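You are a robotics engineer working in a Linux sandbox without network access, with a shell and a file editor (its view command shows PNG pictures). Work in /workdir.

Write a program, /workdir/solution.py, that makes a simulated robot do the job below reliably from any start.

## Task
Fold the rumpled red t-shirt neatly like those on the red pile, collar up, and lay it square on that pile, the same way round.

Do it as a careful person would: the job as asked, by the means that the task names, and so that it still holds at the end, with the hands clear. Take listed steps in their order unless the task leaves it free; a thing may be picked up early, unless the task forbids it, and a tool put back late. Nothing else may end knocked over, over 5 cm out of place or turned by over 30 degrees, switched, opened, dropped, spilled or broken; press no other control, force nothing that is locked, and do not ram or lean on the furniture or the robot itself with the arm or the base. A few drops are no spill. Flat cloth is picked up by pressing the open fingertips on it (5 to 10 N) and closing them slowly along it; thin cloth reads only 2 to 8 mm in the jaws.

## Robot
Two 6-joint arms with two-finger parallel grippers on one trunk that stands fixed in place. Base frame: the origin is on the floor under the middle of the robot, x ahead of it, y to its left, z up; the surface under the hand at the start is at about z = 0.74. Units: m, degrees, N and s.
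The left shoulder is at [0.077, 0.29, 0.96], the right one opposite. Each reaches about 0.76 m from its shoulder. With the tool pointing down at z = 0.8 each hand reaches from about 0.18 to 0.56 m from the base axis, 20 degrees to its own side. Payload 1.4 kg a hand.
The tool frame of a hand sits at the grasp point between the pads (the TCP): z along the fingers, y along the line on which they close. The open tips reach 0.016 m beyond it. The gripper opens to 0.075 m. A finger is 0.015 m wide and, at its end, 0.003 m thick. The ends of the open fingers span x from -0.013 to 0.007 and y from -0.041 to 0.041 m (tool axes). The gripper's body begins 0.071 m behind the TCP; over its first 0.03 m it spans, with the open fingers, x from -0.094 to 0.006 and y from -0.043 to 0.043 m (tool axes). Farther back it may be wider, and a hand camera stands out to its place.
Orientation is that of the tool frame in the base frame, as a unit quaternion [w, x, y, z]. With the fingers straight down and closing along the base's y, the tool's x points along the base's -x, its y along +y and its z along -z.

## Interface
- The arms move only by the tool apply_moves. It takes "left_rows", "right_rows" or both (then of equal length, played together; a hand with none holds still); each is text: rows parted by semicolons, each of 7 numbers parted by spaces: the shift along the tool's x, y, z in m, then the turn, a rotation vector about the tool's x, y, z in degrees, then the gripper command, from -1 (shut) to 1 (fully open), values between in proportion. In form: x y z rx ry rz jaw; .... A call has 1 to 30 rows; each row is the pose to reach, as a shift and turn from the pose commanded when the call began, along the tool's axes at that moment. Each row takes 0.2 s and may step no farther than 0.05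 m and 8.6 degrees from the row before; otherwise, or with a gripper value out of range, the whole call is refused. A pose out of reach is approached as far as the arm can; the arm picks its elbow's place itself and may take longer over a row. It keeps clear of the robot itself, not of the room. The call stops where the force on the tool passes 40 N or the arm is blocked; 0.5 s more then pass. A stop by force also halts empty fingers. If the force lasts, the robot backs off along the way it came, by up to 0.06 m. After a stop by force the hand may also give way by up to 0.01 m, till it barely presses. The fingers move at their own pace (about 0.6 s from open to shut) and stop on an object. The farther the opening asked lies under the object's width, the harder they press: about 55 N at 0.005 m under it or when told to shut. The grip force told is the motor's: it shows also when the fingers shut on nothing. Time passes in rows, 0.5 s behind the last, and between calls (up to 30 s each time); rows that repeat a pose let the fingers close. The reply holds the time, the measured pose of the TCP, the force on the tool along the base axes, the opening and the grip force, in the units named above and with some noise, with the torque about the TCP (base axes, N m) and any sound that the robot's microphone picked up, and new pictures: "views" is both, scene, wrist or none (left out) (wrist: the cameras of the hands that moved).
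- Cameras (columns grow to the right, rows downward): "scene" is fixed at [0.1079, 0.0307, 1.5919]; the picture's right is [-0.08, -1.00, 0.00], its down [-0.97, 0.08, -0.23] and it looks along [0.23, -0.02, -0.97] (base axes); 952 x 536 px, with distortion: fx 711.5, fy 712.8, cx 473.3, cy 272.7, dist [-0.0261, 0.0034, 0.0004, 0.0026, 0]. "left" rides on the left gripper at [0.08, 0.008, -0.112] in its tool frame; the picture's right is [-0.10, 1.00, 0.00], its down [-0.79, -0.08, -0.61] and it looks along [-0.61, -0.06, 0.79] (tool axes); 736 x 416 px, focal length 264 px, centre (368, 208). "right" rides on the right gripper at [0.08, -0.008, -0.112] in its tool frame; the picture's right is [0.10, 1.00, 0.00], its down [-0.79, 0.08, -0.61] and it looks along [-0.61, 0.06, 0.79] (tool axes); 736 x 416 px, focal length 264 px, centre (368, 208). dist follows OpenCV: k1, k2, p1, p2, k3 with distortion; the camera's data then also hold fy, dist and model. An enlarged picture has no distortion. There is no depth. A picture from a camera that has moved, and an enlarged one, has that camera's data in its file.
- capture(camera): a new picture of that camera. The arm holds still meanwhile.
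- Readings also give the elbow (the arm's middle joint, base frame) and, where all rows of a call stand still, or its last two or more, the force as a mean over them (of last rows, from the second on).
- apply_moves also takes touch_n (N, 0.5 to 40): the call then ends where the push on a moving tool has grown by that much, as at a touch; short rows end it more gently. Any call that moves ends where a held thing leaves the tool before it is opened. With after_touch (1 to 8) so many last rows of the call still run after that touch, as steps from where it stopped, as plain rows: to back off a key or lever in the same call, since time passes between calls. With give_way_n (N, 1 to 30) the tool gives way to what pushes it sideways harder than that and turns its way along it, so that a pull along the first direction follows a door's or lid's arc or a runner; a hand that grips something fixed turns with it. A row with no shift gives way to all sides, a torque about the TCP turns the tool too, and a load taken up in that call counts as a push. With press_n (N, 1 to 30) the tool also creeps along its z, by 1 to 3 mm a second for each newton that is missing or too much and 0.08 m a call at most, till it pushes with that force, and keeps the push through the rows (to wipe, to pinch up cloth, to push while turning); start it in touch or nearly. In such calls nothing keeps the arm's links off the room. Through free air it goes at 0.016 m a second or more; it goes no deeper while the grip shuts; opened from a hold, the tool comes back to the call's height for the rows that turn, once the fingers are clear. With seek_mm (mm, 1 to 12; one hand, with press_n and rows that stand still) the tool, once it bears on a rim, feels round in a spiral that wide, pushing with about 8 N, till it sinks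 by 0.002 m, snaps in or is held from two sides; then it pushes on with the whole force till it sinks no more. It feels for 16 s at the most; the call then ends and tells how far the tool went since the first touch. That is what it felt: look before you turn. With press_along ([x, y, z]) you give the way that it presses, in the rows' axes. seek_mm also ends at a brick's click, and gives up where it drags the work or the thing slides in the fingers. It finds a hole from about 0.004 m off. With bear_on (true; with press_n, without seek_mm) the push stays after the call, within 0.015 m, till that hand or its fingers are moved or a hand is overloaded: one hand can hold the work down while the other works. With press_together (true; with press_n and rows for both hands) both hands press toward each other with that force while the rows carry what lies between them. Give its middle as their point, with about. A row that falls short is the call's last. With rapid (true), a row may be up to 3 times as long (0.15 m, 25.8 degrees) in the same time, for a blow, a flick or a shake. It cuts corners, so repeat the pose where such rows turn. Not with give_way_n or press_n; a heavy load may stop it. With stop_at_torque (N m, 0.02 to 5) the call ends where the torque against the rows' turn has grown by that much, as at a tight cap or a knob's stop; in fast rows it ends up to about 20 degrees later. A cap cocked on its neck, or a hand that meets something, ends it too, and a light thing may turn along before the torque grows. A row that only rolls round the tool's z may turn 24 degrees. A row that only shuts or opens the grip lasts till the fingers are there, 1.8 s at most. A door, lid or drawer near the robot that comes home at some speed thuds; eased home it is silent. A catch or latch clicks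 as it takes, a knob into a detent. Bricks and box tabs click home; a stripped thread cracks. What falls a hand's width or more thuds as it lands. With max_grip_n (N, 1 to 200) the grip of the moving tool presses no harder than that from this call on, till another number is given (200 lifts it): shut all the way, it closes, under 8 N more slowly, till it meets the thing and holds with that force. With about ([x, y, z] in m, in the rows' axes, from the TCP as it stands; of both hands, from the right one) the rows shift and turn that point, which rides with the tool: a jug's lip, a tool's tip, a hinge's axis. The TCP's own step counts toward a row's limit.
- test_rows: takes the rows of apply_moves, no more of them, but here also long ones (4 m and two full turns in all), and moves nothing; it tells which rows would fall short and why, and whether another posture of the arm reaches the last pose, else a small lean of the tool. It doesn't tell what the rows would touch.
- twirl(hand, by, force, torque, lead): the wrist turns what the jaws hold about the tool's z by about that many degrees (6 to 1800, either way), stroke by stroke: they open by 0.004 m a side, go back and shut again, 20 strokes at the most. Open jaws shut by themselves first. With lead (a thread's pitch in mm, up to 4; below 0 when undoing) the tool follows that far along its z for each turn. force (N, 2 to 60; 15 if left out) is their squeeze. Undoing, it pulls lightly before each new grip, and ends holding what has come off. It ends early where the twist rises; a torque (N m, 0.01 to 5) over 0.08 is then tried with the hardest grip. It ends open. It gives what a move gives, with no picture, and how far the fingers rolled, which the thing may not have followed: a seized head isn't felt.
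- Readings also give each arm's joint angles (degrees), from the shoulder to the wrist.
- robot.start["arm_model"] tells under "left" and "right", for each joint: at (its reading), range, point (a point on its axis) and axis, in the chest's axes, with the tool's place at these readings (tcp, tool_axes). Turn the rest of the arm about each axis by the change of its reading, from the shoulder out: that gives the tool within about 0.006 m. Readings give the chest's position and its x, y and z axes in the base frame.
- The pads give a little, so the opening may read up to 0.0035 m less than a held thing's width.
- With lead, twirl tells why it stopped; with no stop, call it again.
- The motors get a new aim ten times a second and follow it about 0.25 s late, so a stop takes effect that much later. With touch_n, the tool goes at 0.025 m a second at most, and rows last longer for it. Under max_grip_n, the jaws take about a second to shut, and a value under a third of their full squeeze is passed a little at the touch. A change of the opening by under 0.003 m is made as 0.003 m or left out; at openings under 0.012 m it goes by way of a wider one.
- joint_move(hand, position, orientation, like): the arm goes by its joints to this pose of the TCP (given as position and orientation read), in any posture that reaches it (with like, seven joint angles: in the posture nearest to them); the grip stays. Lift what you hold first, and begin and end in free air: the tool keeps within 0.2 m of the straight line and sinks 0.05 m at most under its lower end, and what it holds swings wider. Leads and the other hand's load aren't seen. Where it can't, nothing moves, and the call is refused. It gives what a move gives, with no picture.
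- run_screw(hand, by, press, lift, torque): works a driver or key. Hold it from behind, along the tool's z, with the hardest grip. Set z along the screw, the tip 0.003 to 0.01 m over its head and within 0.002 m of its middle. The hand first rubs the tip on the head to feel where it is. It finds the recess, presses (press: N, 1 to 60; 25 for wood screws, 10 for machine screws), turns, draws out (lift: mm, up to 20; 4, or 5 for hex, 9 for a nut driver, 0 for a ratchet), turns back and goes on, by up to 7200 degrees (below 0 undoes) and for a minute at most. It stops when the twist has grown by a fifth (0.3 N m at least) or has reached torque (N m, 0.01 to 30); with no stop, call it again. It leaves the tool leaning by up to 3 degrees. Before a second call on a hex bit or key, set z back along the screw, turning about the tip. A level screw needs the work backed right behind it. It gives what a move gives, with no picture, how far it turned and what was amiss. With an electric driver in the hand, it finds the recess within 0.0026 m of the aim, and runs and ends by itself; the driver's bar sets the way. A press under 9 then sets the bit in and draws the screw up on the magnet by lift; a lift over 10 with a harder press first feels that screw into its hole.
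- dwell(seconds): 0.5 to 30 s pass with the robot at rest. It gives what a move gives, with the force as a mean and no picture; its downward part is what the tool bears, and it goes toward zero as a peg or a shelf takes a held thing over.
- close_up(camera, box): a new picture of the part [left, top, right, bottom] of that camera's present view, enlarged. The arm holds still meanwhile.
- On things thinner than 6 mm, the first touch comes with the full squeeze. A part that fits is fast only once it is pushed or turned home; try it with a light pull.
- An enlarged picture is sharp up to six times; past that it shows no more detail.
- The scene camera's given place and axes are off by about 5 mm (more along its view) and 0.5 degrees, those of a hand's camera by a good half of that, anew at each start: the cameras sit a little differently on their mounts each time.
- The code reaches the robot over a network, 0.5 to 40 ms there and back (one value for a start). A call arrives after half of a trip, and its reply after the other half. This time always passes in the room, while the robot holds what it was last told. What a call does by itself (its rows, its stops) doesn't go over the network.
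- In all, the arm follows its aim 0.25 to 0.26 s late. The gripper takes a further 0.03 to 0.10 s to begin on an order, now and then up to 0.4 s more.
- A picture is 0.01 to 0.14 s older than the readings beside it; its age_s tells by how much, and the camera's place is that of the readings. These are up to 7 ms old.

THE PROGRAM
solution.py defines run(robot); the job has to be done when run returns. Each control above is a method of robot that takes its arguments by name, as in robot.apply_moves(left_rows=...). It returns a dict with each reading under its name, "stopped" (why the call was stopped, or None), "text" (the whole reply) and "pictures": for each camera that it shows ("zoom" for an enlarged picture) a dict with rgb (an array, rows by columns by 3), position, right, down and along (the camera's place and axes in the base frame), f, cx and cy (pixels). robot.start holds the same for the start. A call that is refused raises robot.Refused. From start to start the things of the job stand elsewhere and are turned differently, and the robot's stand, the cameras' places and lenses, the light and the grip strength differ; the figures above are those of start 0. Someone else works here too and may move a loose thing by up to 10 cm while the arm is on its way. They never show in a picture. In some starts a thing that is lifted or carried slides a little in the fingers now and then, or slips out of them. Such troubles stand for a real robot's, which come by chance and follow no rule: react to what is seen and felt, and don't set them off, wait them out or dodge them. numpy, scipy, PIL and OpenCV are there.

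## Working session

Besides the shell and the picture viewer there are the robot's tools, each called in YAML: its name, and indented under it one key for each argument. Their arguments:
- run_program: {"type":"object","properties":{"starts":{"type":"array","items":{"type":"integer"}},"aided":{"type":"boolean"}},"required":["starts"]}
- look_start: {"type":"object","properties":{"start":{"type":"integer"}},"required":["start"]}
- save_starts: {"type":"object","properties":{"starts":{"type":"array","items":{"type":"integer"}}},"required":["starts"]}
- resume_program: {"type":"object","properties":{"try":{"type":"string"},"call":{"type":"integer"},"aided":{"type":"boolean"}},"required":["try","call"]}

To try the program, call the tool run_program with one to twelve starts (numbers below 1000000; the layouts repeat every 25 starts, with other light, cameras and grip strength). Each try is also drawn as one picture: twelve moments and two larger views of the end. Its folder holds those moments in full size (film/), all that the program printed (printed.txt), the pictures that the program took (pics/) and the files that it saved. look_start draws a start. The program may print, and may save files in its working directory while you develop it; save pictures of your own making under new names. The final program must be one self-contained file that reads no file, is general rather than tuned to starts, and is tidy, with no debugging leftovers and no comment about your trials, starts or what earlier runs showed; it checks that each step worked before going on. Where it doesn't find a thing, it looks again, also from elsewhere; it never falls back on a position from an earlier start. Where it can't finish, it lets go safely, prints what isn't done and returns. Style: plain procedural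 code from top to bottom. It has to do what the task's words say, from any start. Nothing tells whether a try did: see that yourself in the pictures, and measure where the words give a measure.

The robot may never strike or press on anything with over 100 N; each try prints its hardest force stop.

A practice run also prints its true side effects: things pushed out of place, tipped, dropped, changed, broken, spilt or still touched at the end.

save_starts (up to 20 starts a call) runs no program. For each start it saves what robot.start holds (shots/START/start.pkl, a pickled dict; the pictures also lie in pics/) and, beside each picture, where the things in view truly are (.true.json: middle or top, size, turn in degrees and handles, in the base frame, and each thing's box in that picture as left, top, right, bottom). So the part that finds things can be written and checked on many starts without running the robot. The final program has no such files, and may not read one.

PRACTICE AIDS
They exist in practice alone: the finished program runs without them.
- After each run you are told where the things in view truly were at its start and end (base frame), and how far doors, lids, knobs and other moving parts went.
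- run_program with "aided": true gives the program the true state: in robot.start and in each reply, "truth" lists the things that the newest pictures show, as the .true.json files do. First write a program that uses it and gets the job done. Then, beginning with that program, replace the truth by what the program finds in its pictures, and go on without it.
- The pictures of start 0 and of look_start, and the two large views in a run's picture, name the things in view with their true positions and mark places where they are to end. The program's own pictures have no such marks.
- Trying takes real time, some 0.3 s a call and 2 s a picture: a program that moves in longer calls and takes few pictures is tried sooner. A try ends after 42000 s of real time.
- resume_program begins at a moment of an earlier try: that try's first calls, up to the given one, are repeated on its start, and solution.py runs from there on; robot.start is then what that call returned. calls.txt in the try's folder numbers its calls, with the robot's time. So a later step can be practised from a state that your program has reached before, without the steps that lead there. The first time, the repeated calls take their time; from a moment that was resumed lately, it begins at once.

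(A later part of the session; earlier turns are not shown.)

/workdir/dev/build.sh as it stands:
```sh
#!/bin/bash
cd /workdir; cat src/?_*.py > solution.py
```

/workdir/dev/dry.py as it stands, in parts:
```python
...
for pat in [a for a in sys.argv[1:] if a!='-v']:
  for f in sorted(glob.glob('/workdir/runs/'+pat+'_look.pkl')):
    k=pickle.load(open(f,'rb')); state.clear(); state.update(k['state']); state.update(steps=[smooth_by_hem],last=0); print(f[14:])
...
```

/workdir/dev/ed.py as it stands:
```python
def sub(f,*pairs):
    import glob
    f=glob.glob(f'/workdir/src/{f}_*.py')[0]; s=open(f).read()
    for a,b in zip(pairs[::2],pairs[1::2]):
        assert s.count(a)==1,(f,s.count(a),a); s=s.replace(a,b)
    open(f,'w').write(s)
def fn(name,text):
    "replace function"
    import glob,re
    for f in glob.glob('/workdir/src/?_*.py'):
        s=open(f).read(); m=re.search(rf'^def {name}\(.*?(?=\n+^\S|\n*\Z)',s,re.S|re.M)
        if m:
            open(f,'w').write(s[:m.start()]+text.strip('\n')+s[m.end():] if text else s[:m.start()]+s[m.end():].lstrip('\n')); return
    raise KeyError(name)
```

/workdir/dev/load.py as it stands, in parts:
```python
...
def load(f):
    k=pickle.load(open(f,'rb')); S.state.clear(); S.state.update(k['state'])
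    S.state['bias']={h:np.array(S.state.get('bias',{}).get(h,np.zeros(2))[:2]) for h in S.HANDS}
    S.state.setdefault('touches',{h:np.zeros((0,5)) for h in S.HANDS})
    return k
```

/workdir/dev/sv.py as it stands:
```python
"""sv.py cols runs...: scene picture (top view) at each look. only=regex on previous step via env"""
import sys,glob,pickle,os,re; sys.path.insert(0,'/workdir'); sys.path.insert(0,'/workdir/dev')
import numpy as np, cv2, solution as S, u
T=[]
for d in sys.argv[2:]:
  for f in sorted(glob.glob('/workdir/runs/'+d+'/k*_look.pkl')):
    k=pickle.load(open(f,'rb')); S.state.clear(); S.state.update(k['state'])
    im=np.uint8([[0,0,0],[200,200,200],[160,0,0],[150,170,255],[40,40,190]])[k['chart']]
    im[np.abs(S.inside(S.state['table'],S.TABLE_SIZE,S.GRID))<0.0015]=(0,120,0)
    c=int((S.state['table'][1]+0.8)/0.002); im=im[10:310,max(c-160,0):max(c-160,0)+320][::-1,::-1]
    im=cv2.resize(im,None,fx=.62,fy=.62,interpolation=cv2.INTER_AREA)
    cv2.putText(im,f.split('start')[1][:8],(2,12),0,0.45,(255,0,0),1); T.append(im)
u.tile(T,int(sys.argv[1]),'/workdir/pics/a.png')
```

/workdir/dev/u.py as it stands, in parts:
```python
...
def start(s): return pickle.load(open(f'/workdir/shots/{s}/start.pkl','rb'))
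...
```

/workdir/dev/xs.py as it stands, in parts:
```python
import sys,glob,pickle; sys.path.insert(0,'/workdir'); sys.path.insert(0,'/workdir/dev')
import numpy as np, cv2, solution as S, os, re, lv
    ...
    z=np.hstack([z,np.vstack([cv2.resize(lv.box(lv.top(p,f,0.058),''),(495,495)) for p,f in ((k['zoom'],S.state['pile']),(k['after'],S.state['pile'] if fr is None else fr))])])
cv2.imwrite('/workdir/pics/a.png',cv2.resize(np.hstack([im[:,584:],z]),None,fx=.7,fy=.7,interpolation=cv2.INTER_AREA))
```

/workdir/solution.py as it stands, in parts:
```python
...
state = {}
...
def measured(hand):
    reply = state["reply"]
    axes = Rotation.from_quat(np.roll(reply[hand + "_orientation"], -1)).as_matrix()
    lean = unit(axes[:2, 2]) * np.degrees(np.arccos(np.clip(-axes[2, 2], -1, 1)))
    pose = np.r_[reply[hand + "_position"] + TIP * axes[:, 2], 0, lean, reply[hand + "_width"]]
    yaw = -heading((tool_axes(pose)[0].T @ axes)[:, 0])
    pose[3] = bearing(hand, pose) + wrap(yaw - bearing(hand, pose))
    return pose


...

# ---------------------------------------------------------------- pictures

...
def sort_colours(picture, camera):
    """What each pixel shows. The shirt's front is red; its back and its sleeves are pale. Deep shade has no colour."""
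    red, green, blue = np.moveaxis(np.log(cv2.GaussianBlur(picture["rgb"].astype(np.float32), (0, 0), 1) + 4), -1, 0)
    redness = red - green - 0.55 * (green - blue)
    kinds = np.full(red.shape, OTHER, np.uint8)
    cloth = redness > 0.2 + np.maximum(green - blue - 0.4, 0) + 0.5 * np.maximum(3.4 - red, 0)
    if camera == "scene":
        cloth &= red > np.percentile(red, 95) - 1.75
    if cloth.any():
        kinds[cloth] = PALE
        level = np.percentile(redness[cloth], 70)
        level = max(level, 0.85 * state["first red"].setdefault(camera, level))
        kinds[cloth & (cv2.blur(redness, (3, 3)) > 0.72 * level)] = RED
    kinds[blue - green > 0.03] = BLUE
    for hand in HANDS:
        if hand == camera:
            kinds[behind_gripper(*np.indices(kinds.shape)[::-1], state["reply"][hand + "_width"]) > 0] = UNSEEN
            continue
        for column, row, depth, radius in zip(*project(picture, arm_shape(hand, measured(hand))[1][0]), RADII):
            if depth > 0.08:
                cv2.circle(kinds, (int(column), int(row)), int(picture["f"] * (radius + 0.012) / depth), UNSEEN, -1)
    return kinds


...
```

```bash
cd /workdir; python3 - <<'EOF'
import sys; sys.path.insert(0,'/workdir/dev')
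from ed import *
sub('d','''    cloth = redness > 0.2 + np.maximum(green - blue - 0.4, 0) + 0.5 * np.maximum(3.4 - red, 0)
''','''    glare, shade = np.maximum(red - 5.5, 0), np.maximum(3.4 - red, 0)
    cloth = redness > 0.2 + np.maximum(green - blue - 0.4, 0) + 0.5 * shade - 1.8 * glare
''','''    """What each pixel shows. The shirt's front is red; its back and its sleeves are pale. Deep shade has no colour."""
''','''    """What each pixel shows. The shirt's front is red; its back and its sleeves are pale. Shade and glare falsify colours."""
''')
EOF
dev/build.sh; cat > /tmp/kv.py <<'EOF'
import sys,glob,pickle,json,numpy as np,cv2; sys.path.insert(0,'/workdir'); import solution as S
from solution import *
C=np.array([[0,0,0],[200,200,200],[0,0,255],[255,170,150],[190,40,40]],np.uint8)
T=[]
for a in sys.argv[2:]:
    cam=sys.argv[1]
    if a.isdigit():
        st=pickle.load(open(f'/workdir/shots/{a}/start.pkl','rb')); p=dict(st['pictures'][cam])
    else:
        f=glob.glob('/workdir/runs/'+a+'*.png')[0]; st=pickle.load(open('/workdir/shots/0/start.pkl','rb')); cam=f.split('_')[-1][:-4]; p=dict(st['pictures'][cam]); p['rgb']=cv2.imread(f)[...,::-1].copy(); p['position']=np.array([9,9,-9.])
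    state.clear(); state.update({'reply':st,'first red':{}})
    k=sort_colours(p,cam)
    im=cv2.resize(np.hstack([p['rgb'],C[k]]),(952,268),interpolation=cv2.INTER_AREA)[...,::-1].copy(); cv2.putText(im,a[-22:],(4,16),0,.55,(0,255,0),2); T.append(im)
if len(T)%2: T.append(T[0]*0)
cv2.imwrite('/workdir/pics/a.png',np.vstack([np.hstack(T[i:i+2]) for i in range(0,len(T),2)]))
EOF
python3 /tmp/kv.py scene 9 20041 20053 20005 5 20062 20018 12 20007 20019 064_start7122/pics/159_scene 064_start7122/pics/217_scene 064_start7122/pics/002_scene 064_start7122/pics/024_scene
```

```text
(no output)
```

View /workdir/pics/a.png

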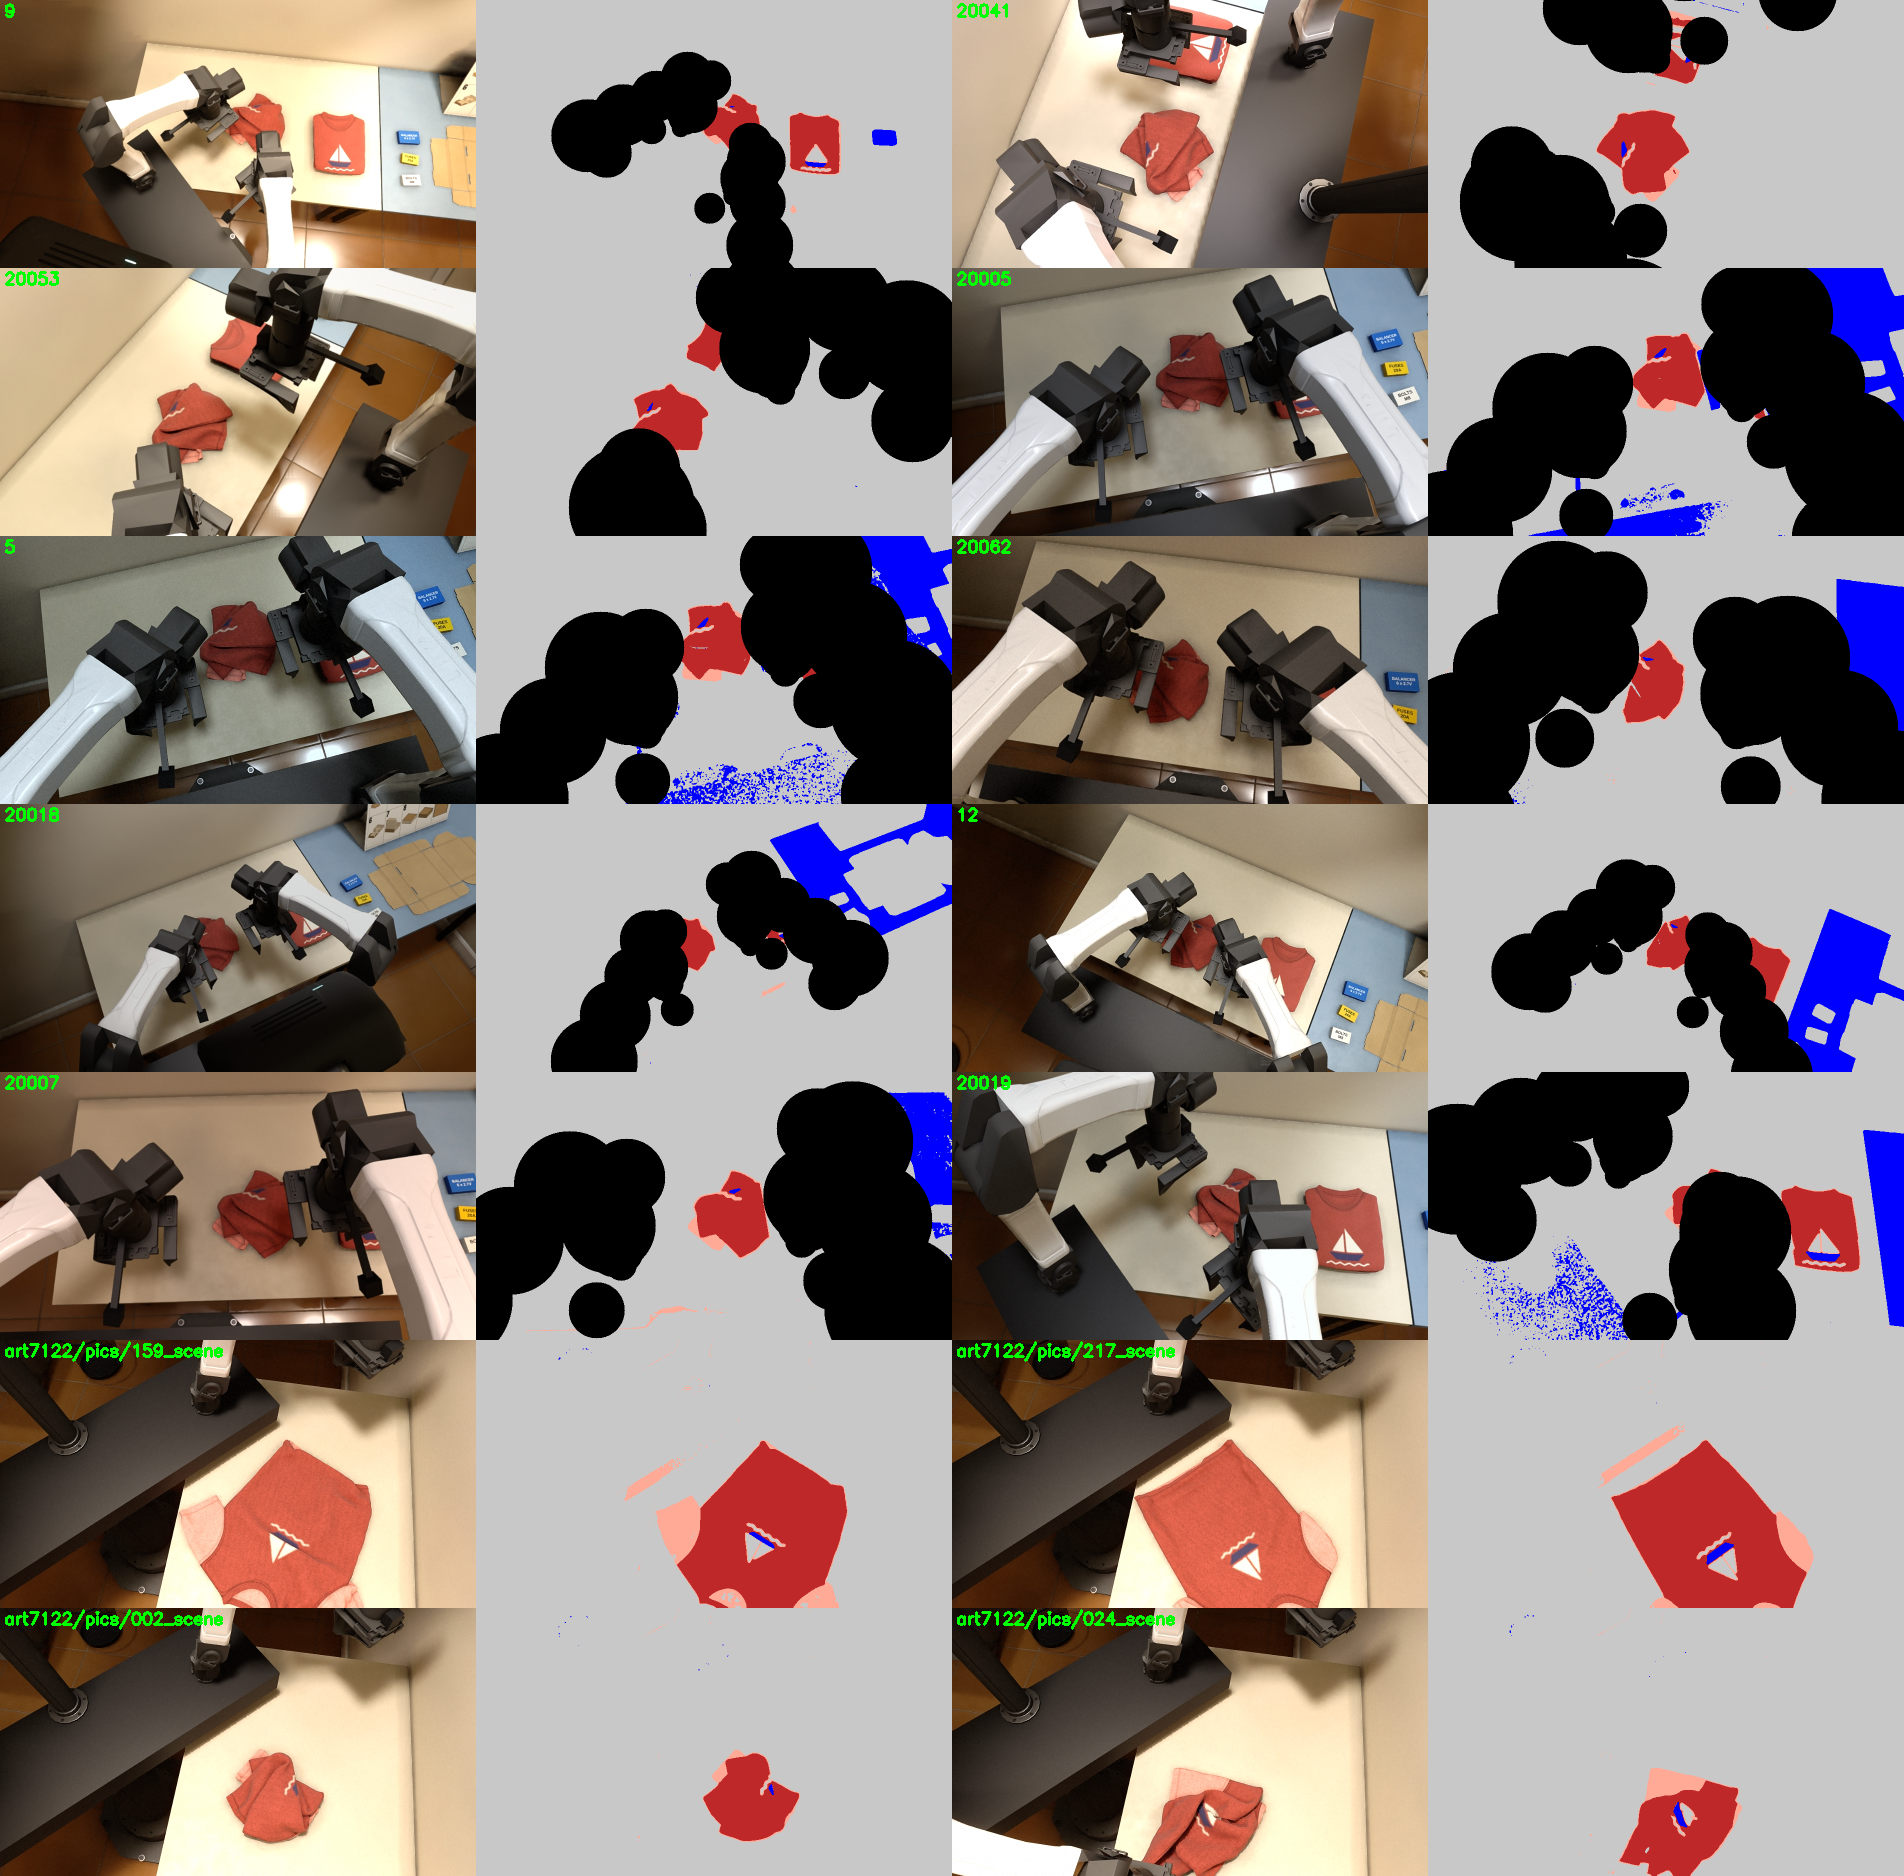

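```bash
cd /workdir; python3 dev/sv.py 10 064_start7109 064_start7114 064_start7119 064_start7139 064_start7144 064_start7147 064_start7134; for n in 7109 7114 7119 7139 7144 7147 7134; do echo $n; grep -h "HEM\|plan\|SIDES\|stance\|line?\|marks\|strip?" runs/064_start$n/log.txt | cut -c1-200 | awk '/HEM/{p=1} p' | grep -v "^.*stance.*\[(.*\]$XX" ; done | head -90
```

```text
7109
7114
[1094|64.8] HEM {'left': array([0.255, 0.449]), 'right': array([0.299, 0.186])} 0.588170102556214
[1094|64.8] plan [0.277 0.318 9.549] -> [ 0.225  0.3   -7.5  ] side 1 cost 20.9
[1588|93.5] strip? [  0.432   0.271 -10.138] [ 0.432  0.273 -6.945] widths [0.307 0.311 0.313 0.318 0.321 0.323 0.326 0.326 0.382 0.406 0.43 ] ends [-0.235  0.184] neck [0.157 0.01 ] [2292, 1723]
[1588|93.5] line? 1 [0.183 0.159 0.156 0.153 0.151] [ 0.162  0.08  -0.212  0.076]
[1588|93.5] line? -1 [0.2   0.165 0.164 0.16  0.162] [ 0.16  -0.072 -0.21  -0.079]
[1588|93.5] plan [  0.396   0.203 -97.657] -> [  0.465   0.14  -75.   ] side -1 cost 22.2
[1588|93.5] SIDES [ 0.432  0.274 -8.677] {'left': array([0.58 , 0.178]), 'right': array([0.213, 0.228])} 5.273915650236477 22.2172834554014
[1992|120.0] strip? [ 0.489  0.207 17.357] [ 0.49   0.204 16.842] widths [0.155 0.163 0.16  0.159 0.158 0.163 0.166 0.166 0.166 0.164 0.159] ends [-0.245  0.175] neck [ 0.153 -0.004] []
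[2544|147.6] marks [ 0.073 -0.006] wanted [0.071, np.float64(-0.008286241119328455)]
7119
[1072|67.3] HEM {'left': array([0.258, 0.453]), 'right': array([0.254, 0.177])} 1.3658438784010858
[1072|67.3] plan [ 0.256  0.315 -0.814] -> [ 0.225  0.3   -7.5  ] side 1 cost 21.3
[1511|94.6] strip? [ 0.438  0.275 -8.145] [ 0.438  0.281 -3.804] widths [0.307 0.312 0.318 0.319 0.322 0.322 0.324 0.328 0.388 0.415 0.431] ends [-0.244  0.187] neck [0.156 0.019] [2622, 1324]
[1511|94.6] line? 1 [0.18  0.156 0.155 0.154 0.148] [ 0.162  0.081 -0.218  0.074]
[1511|94.6] line? -1 [0.198 0.168 0.165 0.164 0.158] [ 0.163 -0.071 -0.22  -0.073]
[1512|94.6] plan [  0.403   0.21  -94.546] -> [  0.45   0.14 -75.  ] side -1 cost 19.9
[1512|94.6] SIDES [ 0.438  0.28  -4.973] {'left': array([0.594, 0.195]), 'right': array([0.213, 0.226])} 5.910801192508602 19.947665404218267
[1914|122.5] strip? [ 0.466  0.21  13.466] [ 0.466  0.207 13.524] widths [0.166 0.166 0.179 0.172 0.164 0.163 0.162 0.161 0.159 0.161 0.156] ends [-0.252  0.176] neck [ 0.152 -0.005] []
[2536|148.8] marks [ 0.08 -0.  ] wanted [0.071, np.float64(-0.008433582806052407)]
7139
7144
[1149|66.3] HEM {'left': array([0.258, 0.441]), 'right': array([0.301, 0.161])} 0.02914758594214039
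[1149|66.3] plan [0.279 0.301 8.668] -> [ 0.24  0.3  -7.5 ] side 1 cost 21.8
[1600|94.6] strip? [ 0.452  0.275 -7.675] [ 0.452  0.28  -4.884] widths [0.317 0.323 0.319 0.321 0.321 0.323 0.323 0.324 0.371 0.406 0.421] ends [-0.239  0.183] neck [0.154 0.021] [2611, 1268]
[1600|94.6] line? 1 [0.176 0.155 0.153 0.152 0.154] [ 0.16   0.083 -0.214  0.082]
[1600|94.6] line? -1 [0.195 0.169 0.166 0.165 0.167] [ 0.154 -0.069 -0.217 -0.081]
[1600|94.6] plan [  0.415   0.208 -92.753] -> [  0.465   0.14  -75.   ] side -1 cost 26.2
[1600|94.6] SIDES [ 0.452  0.281 -4.593] {'left': array([0.6  , 0.199]), 'right': array([0.229, 0.217])} 5.592573662944452 26.23351313187798
[2047|121.4] strip? [ 0.467  0.207 16.074] [ 0.468  0.202 13.529] widths [0.156 0.165 0.17  0.159 0.148 0.151 0.153 0.155 0.155 0.159 0.154] ends [-0.25   0.175] neck [ 0.152 -0.009] []
[2635|149.3] marks [ 0.068 -0.043] wanted [0.071, np.float64(-0.014684880497887957)]
[2861|156.6] marks [ 0.077 -0.01 ] wanted [0.071, np.float64(-0.014684880497887957)]
7147
[1270|70.7] HEM {'left': array([0.29, 0.34]), 'right': array([0.361, 0.074])} 2.8362961402795574e-05
[1270|70.7] plan [ 0.326  0.207 14.932] -> [0.21 0.3  0.  ] side 1 cost 42.4
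[1744|100.1] strip? [ 0.425  0.297 -2.869] [ 0.425  0.301 -0.55 ] widths [0.309 0.321 0.319 0.321 0.319 0.319 0.319 0.321 0.373 0.385] ends [-0.241  0.182] neck [0.154 0.016] [1862, 1233]
[1744|100.1] line? 1 [0.17  0.15  0.15  0.151 0.15 ] [ 0.157  0.085 -0.214  0.08 ]
[1744|100.1] line? -1 [0.166 0.168 0.168 0.167 0.168] [ 0.161 -0.067 -0.218 -0.08 ]
[1744|100.1] plan [  0.394   0.227 -89.366] -> [  0.435   0.16  -75.   ] side -1 cost 14.5
[1744|100.1] SIDES [ 0.425  0.299 -1.394] {'left': array([0.584, 0.229]), 'right': array([0.205, 0.224])} 6.854776348957623 14.486745838819054
[2114|124.3] strip? [ 0.451  0.226 11.834] [ 0.449  0.233 18.204] widths [0.164 0.168 0.166 0.166 0.162 0.163 0.159 0.158 0.166 0.174 0.151] ends [-0.253  0.176] neck [0.152 0.014] [191]
[2615|150.2] marks [ 0.075 -0.012] wanted [0.071, np.float64(0.004824735026878329)]
[2815|156.4] marks [0.067 0.011] wanted [0.071, np.float64(0.004824735026878329)]
7134
[1081|66.0] HEM {'left': array([0.265, 0.427]), 'right': array([0.27 , 0.145])} 0.23458313335912973
[1081|66.0] plan [0.268 0.286 1.005] -> [ 0.225  0.28  -7.5  ] side 1 cost 19.2
[1536|93.3] strip? [  0.44    0.251 -11.109] [ 0.44   0.257 -5.592] widths [0.312 0.323 0.322 0.323 0.322 0.321 0.321 0.319 0.371 0.392 0.42 ] ends [-0.241  0.183] neck [0.15  0.028] [2672, 982]
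[1536|93.3] line? 1 [0.17  0.151 0.151 0.152 0.149] [ 0.155  0.085 -0.214  0.079]
[1536|93.3] line? -1 [0.191 0.17  0.169 0.17  0.168] [ 0.156 -0.067 -0.217 -0.08 ]
[1536|93.3] plan [  0.4     0.19  -94.981] -> [  0.45   0.14 -75.  ] side -1 cost 17.8
[1536|93.3] SIDES [ 0.44   0.259 -6.966] {'left': array([0.586, 0.174]), 'right': array([0.215, 0.206])} 4.459567219190427 17.818502753738624
[2118|127.8] strip? [ 0.462  0.198 13.721] [ 0.459  0.207 18.899] widths [0.165 0.164 0.167 0.166 0.164 0.164 0.162 0.157 0.157 0.155 0.154] ends [-0.252  0.178] neck [0.154 0.023] []
[2118|127.8] line? 1 [0.05  0.058 0.06  0.061 0.058] [-0.019  0.099 -0.23   0.002]
[2118|127.8] line? -1 [0.095 0.103 0.104 0.106 0.109] [ 0.16  -0.053 -0.228 -0.008]
[2118|127.8] plan [ 0.425  0.192 18.899] -> [  0.345   0.26  -22.5  ] side 1 cost 0.4
[2708|154.7] strip? [  0.372   0.262 -23.75 ] [  0.371   0.259 -26.973] widths [0.    0.    0.    0.    0.    0.    0.185 0.2   0.214 0.233 0.25 ] ends [-0.05   0.172] neck [ 0.146 -0.011] [78]
[2708|154.7] line? 1 [0.109 0.087 0.007 0.007 0.007] [ 0.151  0.069 -0.021 -0.079]
[2708|154.7] line? -1 [ 0.118  0.1   -0.007 -0.007 -0.007] [ 0.149 -0.083 -0.012  0.079]
[2708|154.7] plan [  0.505   0.191 -26.77 ] -> [  0.57   0.18 -22.5 ] side -1 cost 11.2
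[3173|189.8] strip? [  0.429   0.221 -27.082] [  0.439   0.242 -26.985] widths [0.209 0.222 0.23  0.223 0.214 0.214 0.215 0.235 0.274 0.262 0.246] ends [-0.228  0.176] neck [0.145 0.038] [1615]
[3173|189.8] line? 1 [0.096 0.068 0.061 0.075 0.063] [ 0.149  0.119 -0.205  0.027]
[3173|189.8] line? -1 [0.125 0.148 0.153 0.154 0.153] [ 0.142 -0.033 -0.203 -0.031]
[3173|189.8] plan [  0.544   0.183 -40.316] -> [ 0.57  0.28 -7.5 ] side -1 cost 11.4
[3450|217.9] strip? [0.454 0.295 5.606] [0.456 0.281 9.203] widths [0.257 0.298 0.294 0.292 0.288 0.284 0.28  0.31  0.352 0.33  0.303] ends [-0.238  0.158] neck [0.135 0.017] [1734, 1220, 73]
[3450|217.9] HEM {'left': array([0.253, 0.419]), 'right': array([0.252, 0.161])} 0.7357508615556494
[3450|217.9] plan [ 0.253  0.29  -0.288] -> [ 0.225  0.28  -7.5  ] side 1 cost 19.3
[3749|247.8] strip? [ 0.42   0.256 -6.319] [ 0.419  0.243 -1.303] widths [0.28  0.29  0.3   0.308 0.306 0.3   0.296 0.314 0.339 0.386 0.393] ends [-0.222  0.179] neck [0.147 0.013] [2021, 1836, 168]
[3749|247.8] line? 1 [0.097 0.129 0.129 0.128 0.124] [ 0.137  0.098 -0.198  0.067]
[3749|247.8] line? -1 [0.19  0.168 0.177 0.171 0.163] [ 0.162 -0.054 -0.204 -0.063]
[3749|247.8] plan [  0.39    0.197 -96.731] -> [  0.465   0.14  -75.   ] side -1 cost 17.8
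[3749|247.8] SIDES [ 0.419  0.252 -8.035] {'left': array([0.572, 0.175]), 'right': array([0.208, 0.218])} 4.9637763751103705 17.80056971048813
[3749|247.8] plan [ 0.39   0.197 83.269] -> [ 0.36  0.1  60.  ] side 1 cost 40.9
[3749|247.8] SIDES [ 0.419  0.252 -8.035] {'right': array([0.572, 0.175]), 'left': array([0.208, 0.218])} 34.54624880794932 40.86122235666798
[4001|276.7] strip? [ 0.468  0.199 13.338] [ 0.473  0.187 21.906] widths [0.146 0.156 0.173 0.173 0.179 0.184 0.183 0.179 0.177 0.177 0.174] ends [-0.244  0.193] neck [0.163 0.016] []
[4305|303.7] marks [0.07  0.008] wanted [0.071, np.float64(-0.0038267709110826925)]
```

View /workdir/pics/a.png

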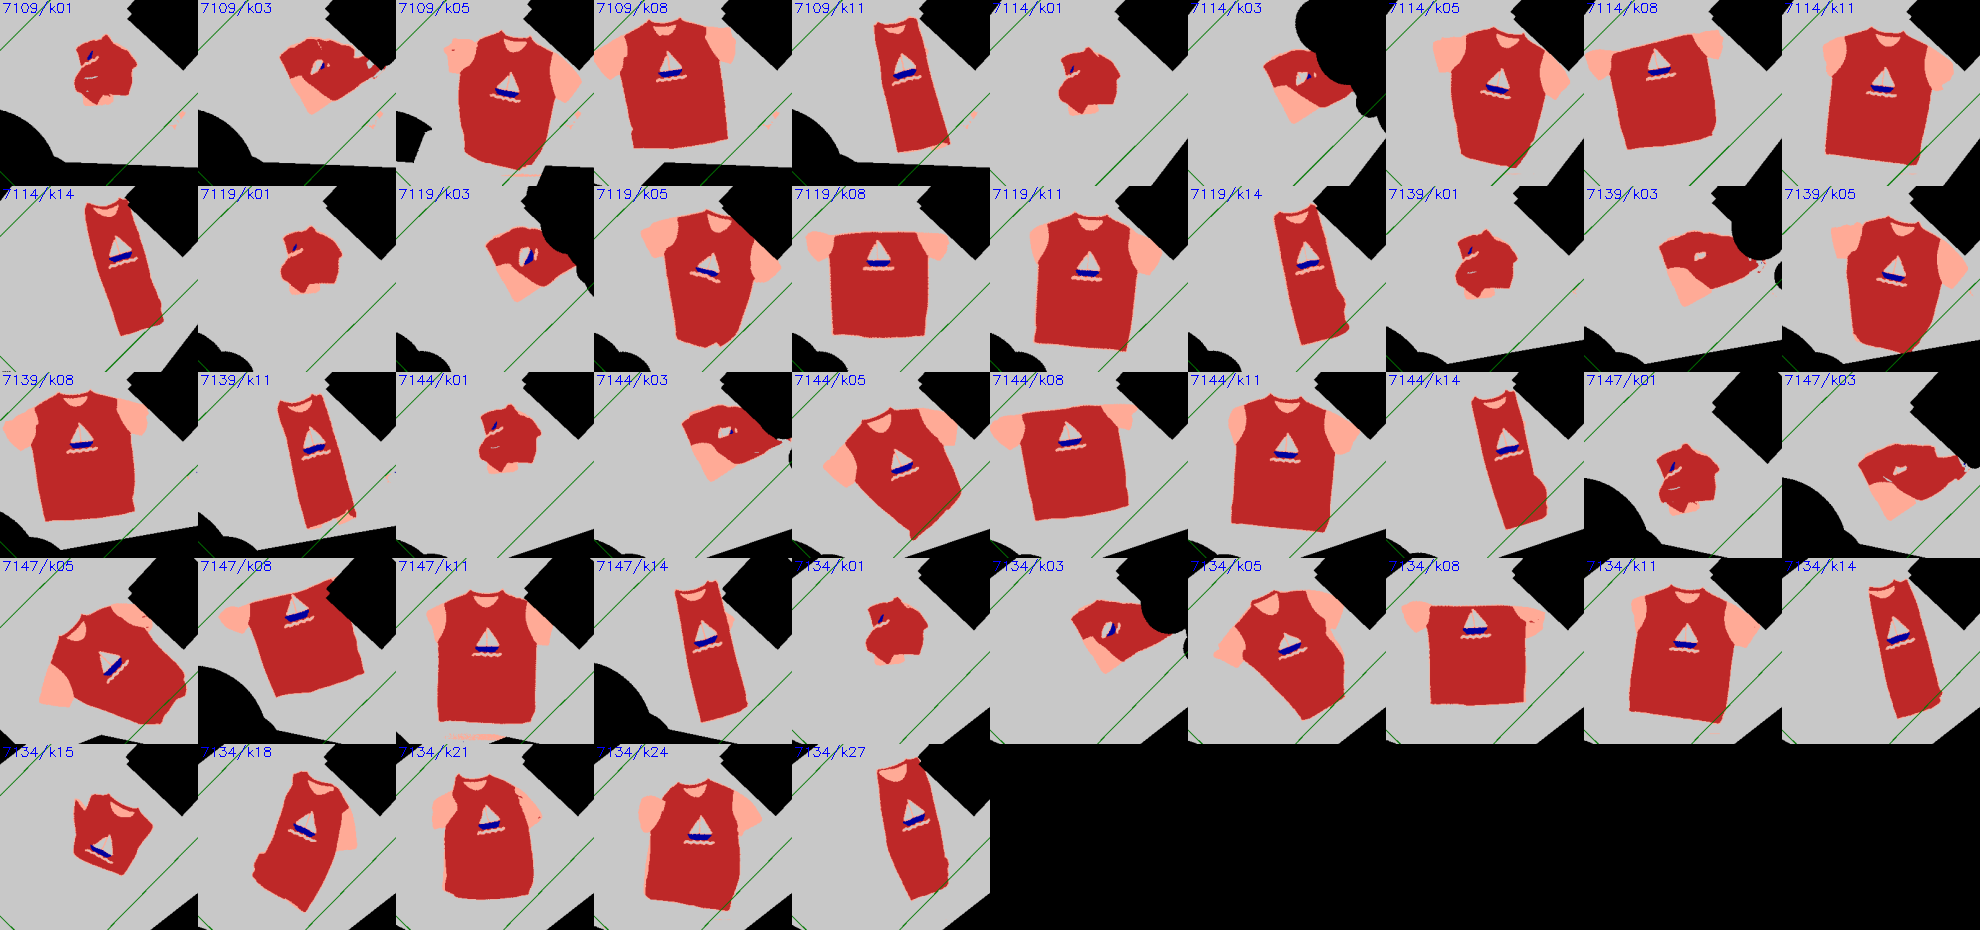

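```bash
cd /workdir; cat /tmp/cw.py; python3 /tmp/cw.py '064_*'; python3 /tmp/cw.py '063_*';  python3 /tmp/hp.py '(1.5,2.5,4)' '064_start7122/k23' '064_start7147/k08' '063_start6[12]22/k08' '064_start7114/k08'
```

```text
import re,glob,sys,numpy as np
np.set_printoptions(precision=0,suppress=True,linewidth=200)
rx=re.compile(r"\|([lr]) \[([^\]]*)\] \[([^\]]*)\] e=\[([^\]]*)\] F=\[([^\]]*)\] w=([\d.]+)")
f=lambda s:np.array([float(x) for x in s.replace(',',' ').split()])
for p in sum([sorted(glob.glob(f'/workdir/runs/{g}/log.txt')) for g in sys.argv[1:]],[]):
    on=False
    for l in open(p):
        if 'ONTO PILE' in l: on=True; P={'l':[],'r':[]}; turn=[f(x) for x in re.findall(r'\[([^\]|]*)\]',l)]; continue
        if on and 'JUDGE' in l:
            on=False; o=[]
            for h in 'lr':
                R=P[h]; pins=[i for i in range(len(R)-1) if R[i][4]>0.03 and R[i+1][4]<0.03]
                ws=[R[min(i+2,len(R)-1)][4]*1000 for i in pins if R[i][0][2]<.8]
                top=[r for r in R if r[0][2]>0.99 and 0.001<r[4]<0.015]
                i=[i for i in pins if R[i][0][2]<.8][-1]
                o.append(f"{h} {','.join(f'{w:.1f}' for w in ws):12} top {top[0][4]*1000 if top else 0:.1f} z{(R[i][0][2]-.74)*1000:3.0f} lean{np.linalg.norm(R[i][1][1:]):3.0f}"); P[h]=R[i][0]
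            m=re.search(r'(?:crease (\d+) )?size \[([^\]]*)\].* out (-?\d+).*miss (\d+)',l)
            m and print(p.split('runs/')[1][:3],p.split('start')[1][:4],f'turn{turn[1][2]-turn[0][2]:4.0f} span{np.linalg.norm((P["l"]-P["r"])[:2])*1000:4.0f}',*o,'| crease',m.group(1),f(m.group(2)),'out',m.group(3),'miss',m.group(4))
        if on:
            for h,pos,ang,e,F,w in rx.findall(l): P[h].append((f(pos),f(ang),f(e),f(F),float(w)))
064 7102 turn -19 span  56 l 7.5          top 7.3 z 12 lean 41 r 8.0          top 8.0 z  9 lean 32 | crease 26 [214. 188.] out 4 miss 17
064 7108 turn -20 span  65 l 7.7          top 6.8 z  4 lean 42 r 7.7          top 7.4 z  2 lean 31 | crease 34 [214. 200.] out 5 miss 18
064 7109 turn  33 span  81 l 7.0          top 6.8 z  5 lean 36 r 6.6          top 6.2 z  9 lean 41 | crease 15 [206. 185.] out 3 miss 24
064 7113 turn  12 span 100 l 7.5          top 7.0 z  9 lean 41 r 7.8          top 7.5 z  1 lean 25 | crease 26 [229. 197.] out 18 miss 16
064 7114 turn  29 span  71 l 6.2          top 5.9 z  2 lean 42 r 7.3          top 7.0 z 23 lean 37 | crease 12 [215. 210.] out 4 miss 28
064 7115 turn  -5 span  78 l 7.2          top 6.2 z  3 lean 41 r 7.9          top 7.8 z  6 lean 22 | crease 31 [224. 175.] out 3 miss 26
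064 7119 turn  32 span  66 l 8.1          top 8.1 z  7 lean 41 r 7.5          top 7.2 z 17 lean 41 | crease 13 [218. 183.] out 8 miss 21
064 7134 turn  33 span  95 l 6.5          top 6.5 z  6 lean 36 r 6.5          top 6.5 z  7 lean 36 | crease 16 [228. 201.] out 1 miss 19
064 7139 turn  31 span  74 l 6.0          top 6.0 z  3 lean 41 r 7.6          top 7.4 z 23 lean 41 | crease 20 [209. 208.] out 4 miss 26
064 7144 turn  30 span  67 l 8.3          top 7.7 z  7 lean 36 r 6.5          top 6.3 z 15 lean 36 | crease 16 [217. 206.] out 11 miss 24
064 7147 turn  34 span  80 l 8.0          top 8.0 z  9 lean 42 r 7.8          top 7.6 z  2 lean 42 | crease 16 [210. 205.] out 4 miss 23
063 6003 turn -14 span  62 l 8.0          top 7.4 z  6 lean 42 r 7.0          top 6.7 z 11 lean 32 | crease 31 [225. 174.] out 6 miss 11
063 6012 turn -22 span  61 l 6.8          top 6.8 z 10 lean 41 r 8.3          top 7.9 z  9 lean 32 | crease 38 [216. 193.] out 6 miss 11
063 6013 turn   5 span 101 l 8.4          top 8.2 z 10 lean 41 r 7.0          top 7.0 z  1 lean 26 | crease 36 [223. 189.] out 14 miss 20
063 6013 turn  -0 span 103 l 7.7          top 7.4 z 10 lean 41 r 8.2          top 5.5 z  1 lean 25 | crease 37 [233. 201.] out 11 miss 19
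063 6016 turn  -5 span 103 l 7.7          top 7.7 z  9 lean 41 r 7.0          top 6.8 z  4 lean 25 | crease 23 [211. 180.] out 8 miss 11
063 6023 turn -10 span  63 l 7.3          top 6.8 z 10 lean 42 r 7.0          top 6.6 z  9 lean 27 | crease 21 [222. 180.] out 0 miss 21
063 6114 turn  29 span  63 l 8.6          top 8.2 z  2 lean 41 r 8.6          top 8.2 z 23 lean 41 | crease 12 [223. 203.] out 20 miss 21
063 6119 turn  30 span  59 l 6.5          top 6.2 z  8 lean 41 r 7.7          top 7.4 z 18 lean 41 | crease 17 [225. 196.] out 13 miss 20
063 6122 turn  31 span  88 l 6.6          top 6.6 z  9 lean 41 r 4.4          top 3.7 z  6 lean 50 | crease 15 [222. 212.] out 8 miss 30
063 6209 turn  32 span  91 l 6.8          top 6.8 z  4 lean 31 r 6.8          top 6.5 z  8 lean 41 | crease 13 [225. 188.] out 3 miss 8
063 6214 turn  28 span  69 l 6.8          top 6.8 z  2 lean 42 r 6.5          top 5.9 z 22 lean 41 | crease 18 [222. 201.] out 11 miss 26
063 6222 turn  31 span  97 l 7.0          top 6.9 z 10 lean 41 r 6.7          top 6.6 z  5 lean 31 | crease 28 [189. 206.] out 5 miss 41
064_start7122/k23_look.pkl [ 0.008 -0.006] [-0.002 -0.004]
1.5   end [0.21 0.28 0.  ] hem [0.21  0.195] r 0.517 in 0.075 skew [-7, -22] lean [-18.   8.] S 14 [  0.45   0.14 -75.  ]
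2.5   end [0.21 0.28 0.  ] hem [0.21  0.195] r 0.517 in 0.075 skew [-7, -22] lean [-18.   8.] S 14 [  0.45   0.14 -75.  ]
4   end [0.21 0.28 0.  ] hem [0.21  0.195] r 0.517 in 0.075 skew [-7, -22] lean [-18.   8.] S 14 [  0.45   0.14 -75.  ]
064_start7147/k08_look.pkl [-0.002  0.002] [-0.001 -0.005]
1.5   end [0.21 0.3  0.  ] hem [0.21  0.215] r 0.536 in 0.080 skew [0, -30] lean [-17.  10.] S 14 [  0.435   0.16  -75.   ]
2.5   end [0.21 0.3  0.  ] hem [0.21  0.215] r 0.536 in 0.080 skew [0, -30] lean [-17.  10.] S 14 [  0.435   0.16  -75.   ]
4   end [0.21 0.3  0.  ] hem [0.21  0.215] r 0.536 in 0.080 skew [0, -30] lean [-17.  10.] S 14 [  0.435   0.16  -75.   ]
063_start6122/k08_look.pkl [-0.005 -0.006] [-0.    -0.004]
1.5   end [0.21 0.3  0.  ] hem [0.21  0.215] r 0.536 in 0.083 skew [0, -30] lean [-17.  10.] S 15 [  0.435   0.16  -75.   ]
2.5   end [0.21 0.3  0.  ] hem [0.21  0.215] r 0.536 in 0.083 skew [0, -30] lean [-17.  10.] S 15 [  0.435   0.16  -75.   ]
4   end [0.21 0.3  0.  ] hem [0.21  0.215] r 0.536 in 0.083 skew [0, -30] lean [-17.  10.] S 15 [  0.435   0.16  -75.   ]
063_start6222/k08_look.pkl [ 0.001 -0.004] [ 0.001 -0.003]
1.5   end [0.21 0.28 0.  ] hem [0.21  0.195] r 0.517 in 0.067 skew [0, -22] lean [-18.   8.] S 12 [  0.45   0.14 -75.  ]
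2.5   end [0.21 0.28 0.  ] hem [0.21  0.195] r 0.517 in 0.067 skew [0, -22] lean [-18.   8.] S 12 [  0.45   0.14 -75.  ]
4   end [0.21 0.28 0.  ] hem [0.21  0.195] r 0.517 in 0.067 skew [0, -22] lean [-18.   8.] S 12 [  0.45   0.14 -75.  ]
064_start7114/k08_look.pkl [0.002 0.008] [0.002 0.006]
1.5   end [ 0.225  0.3   -7.5  ] hem [0.214 0.216] r 0.538 in 0.039 skew [0, -30] lean [-24.  18.] S 22 [  0.465   0.14  -75.   ]
2.5   end [ 0.225  0.3   -7.5  ] hem [0.214 0.216] r 0.538 in 0.039 skew [0, -30] lean [-24.  18.] S 22 [  0.465   0.14  -75.   ]
4   end [ 0.225  0.3   -7.5  ] hem [0.214 0.216] r 0.538 in 0.039 skew [0, -30] lean [-24.  18.] S 22 [  0.465   0.14  -75.   ]
```

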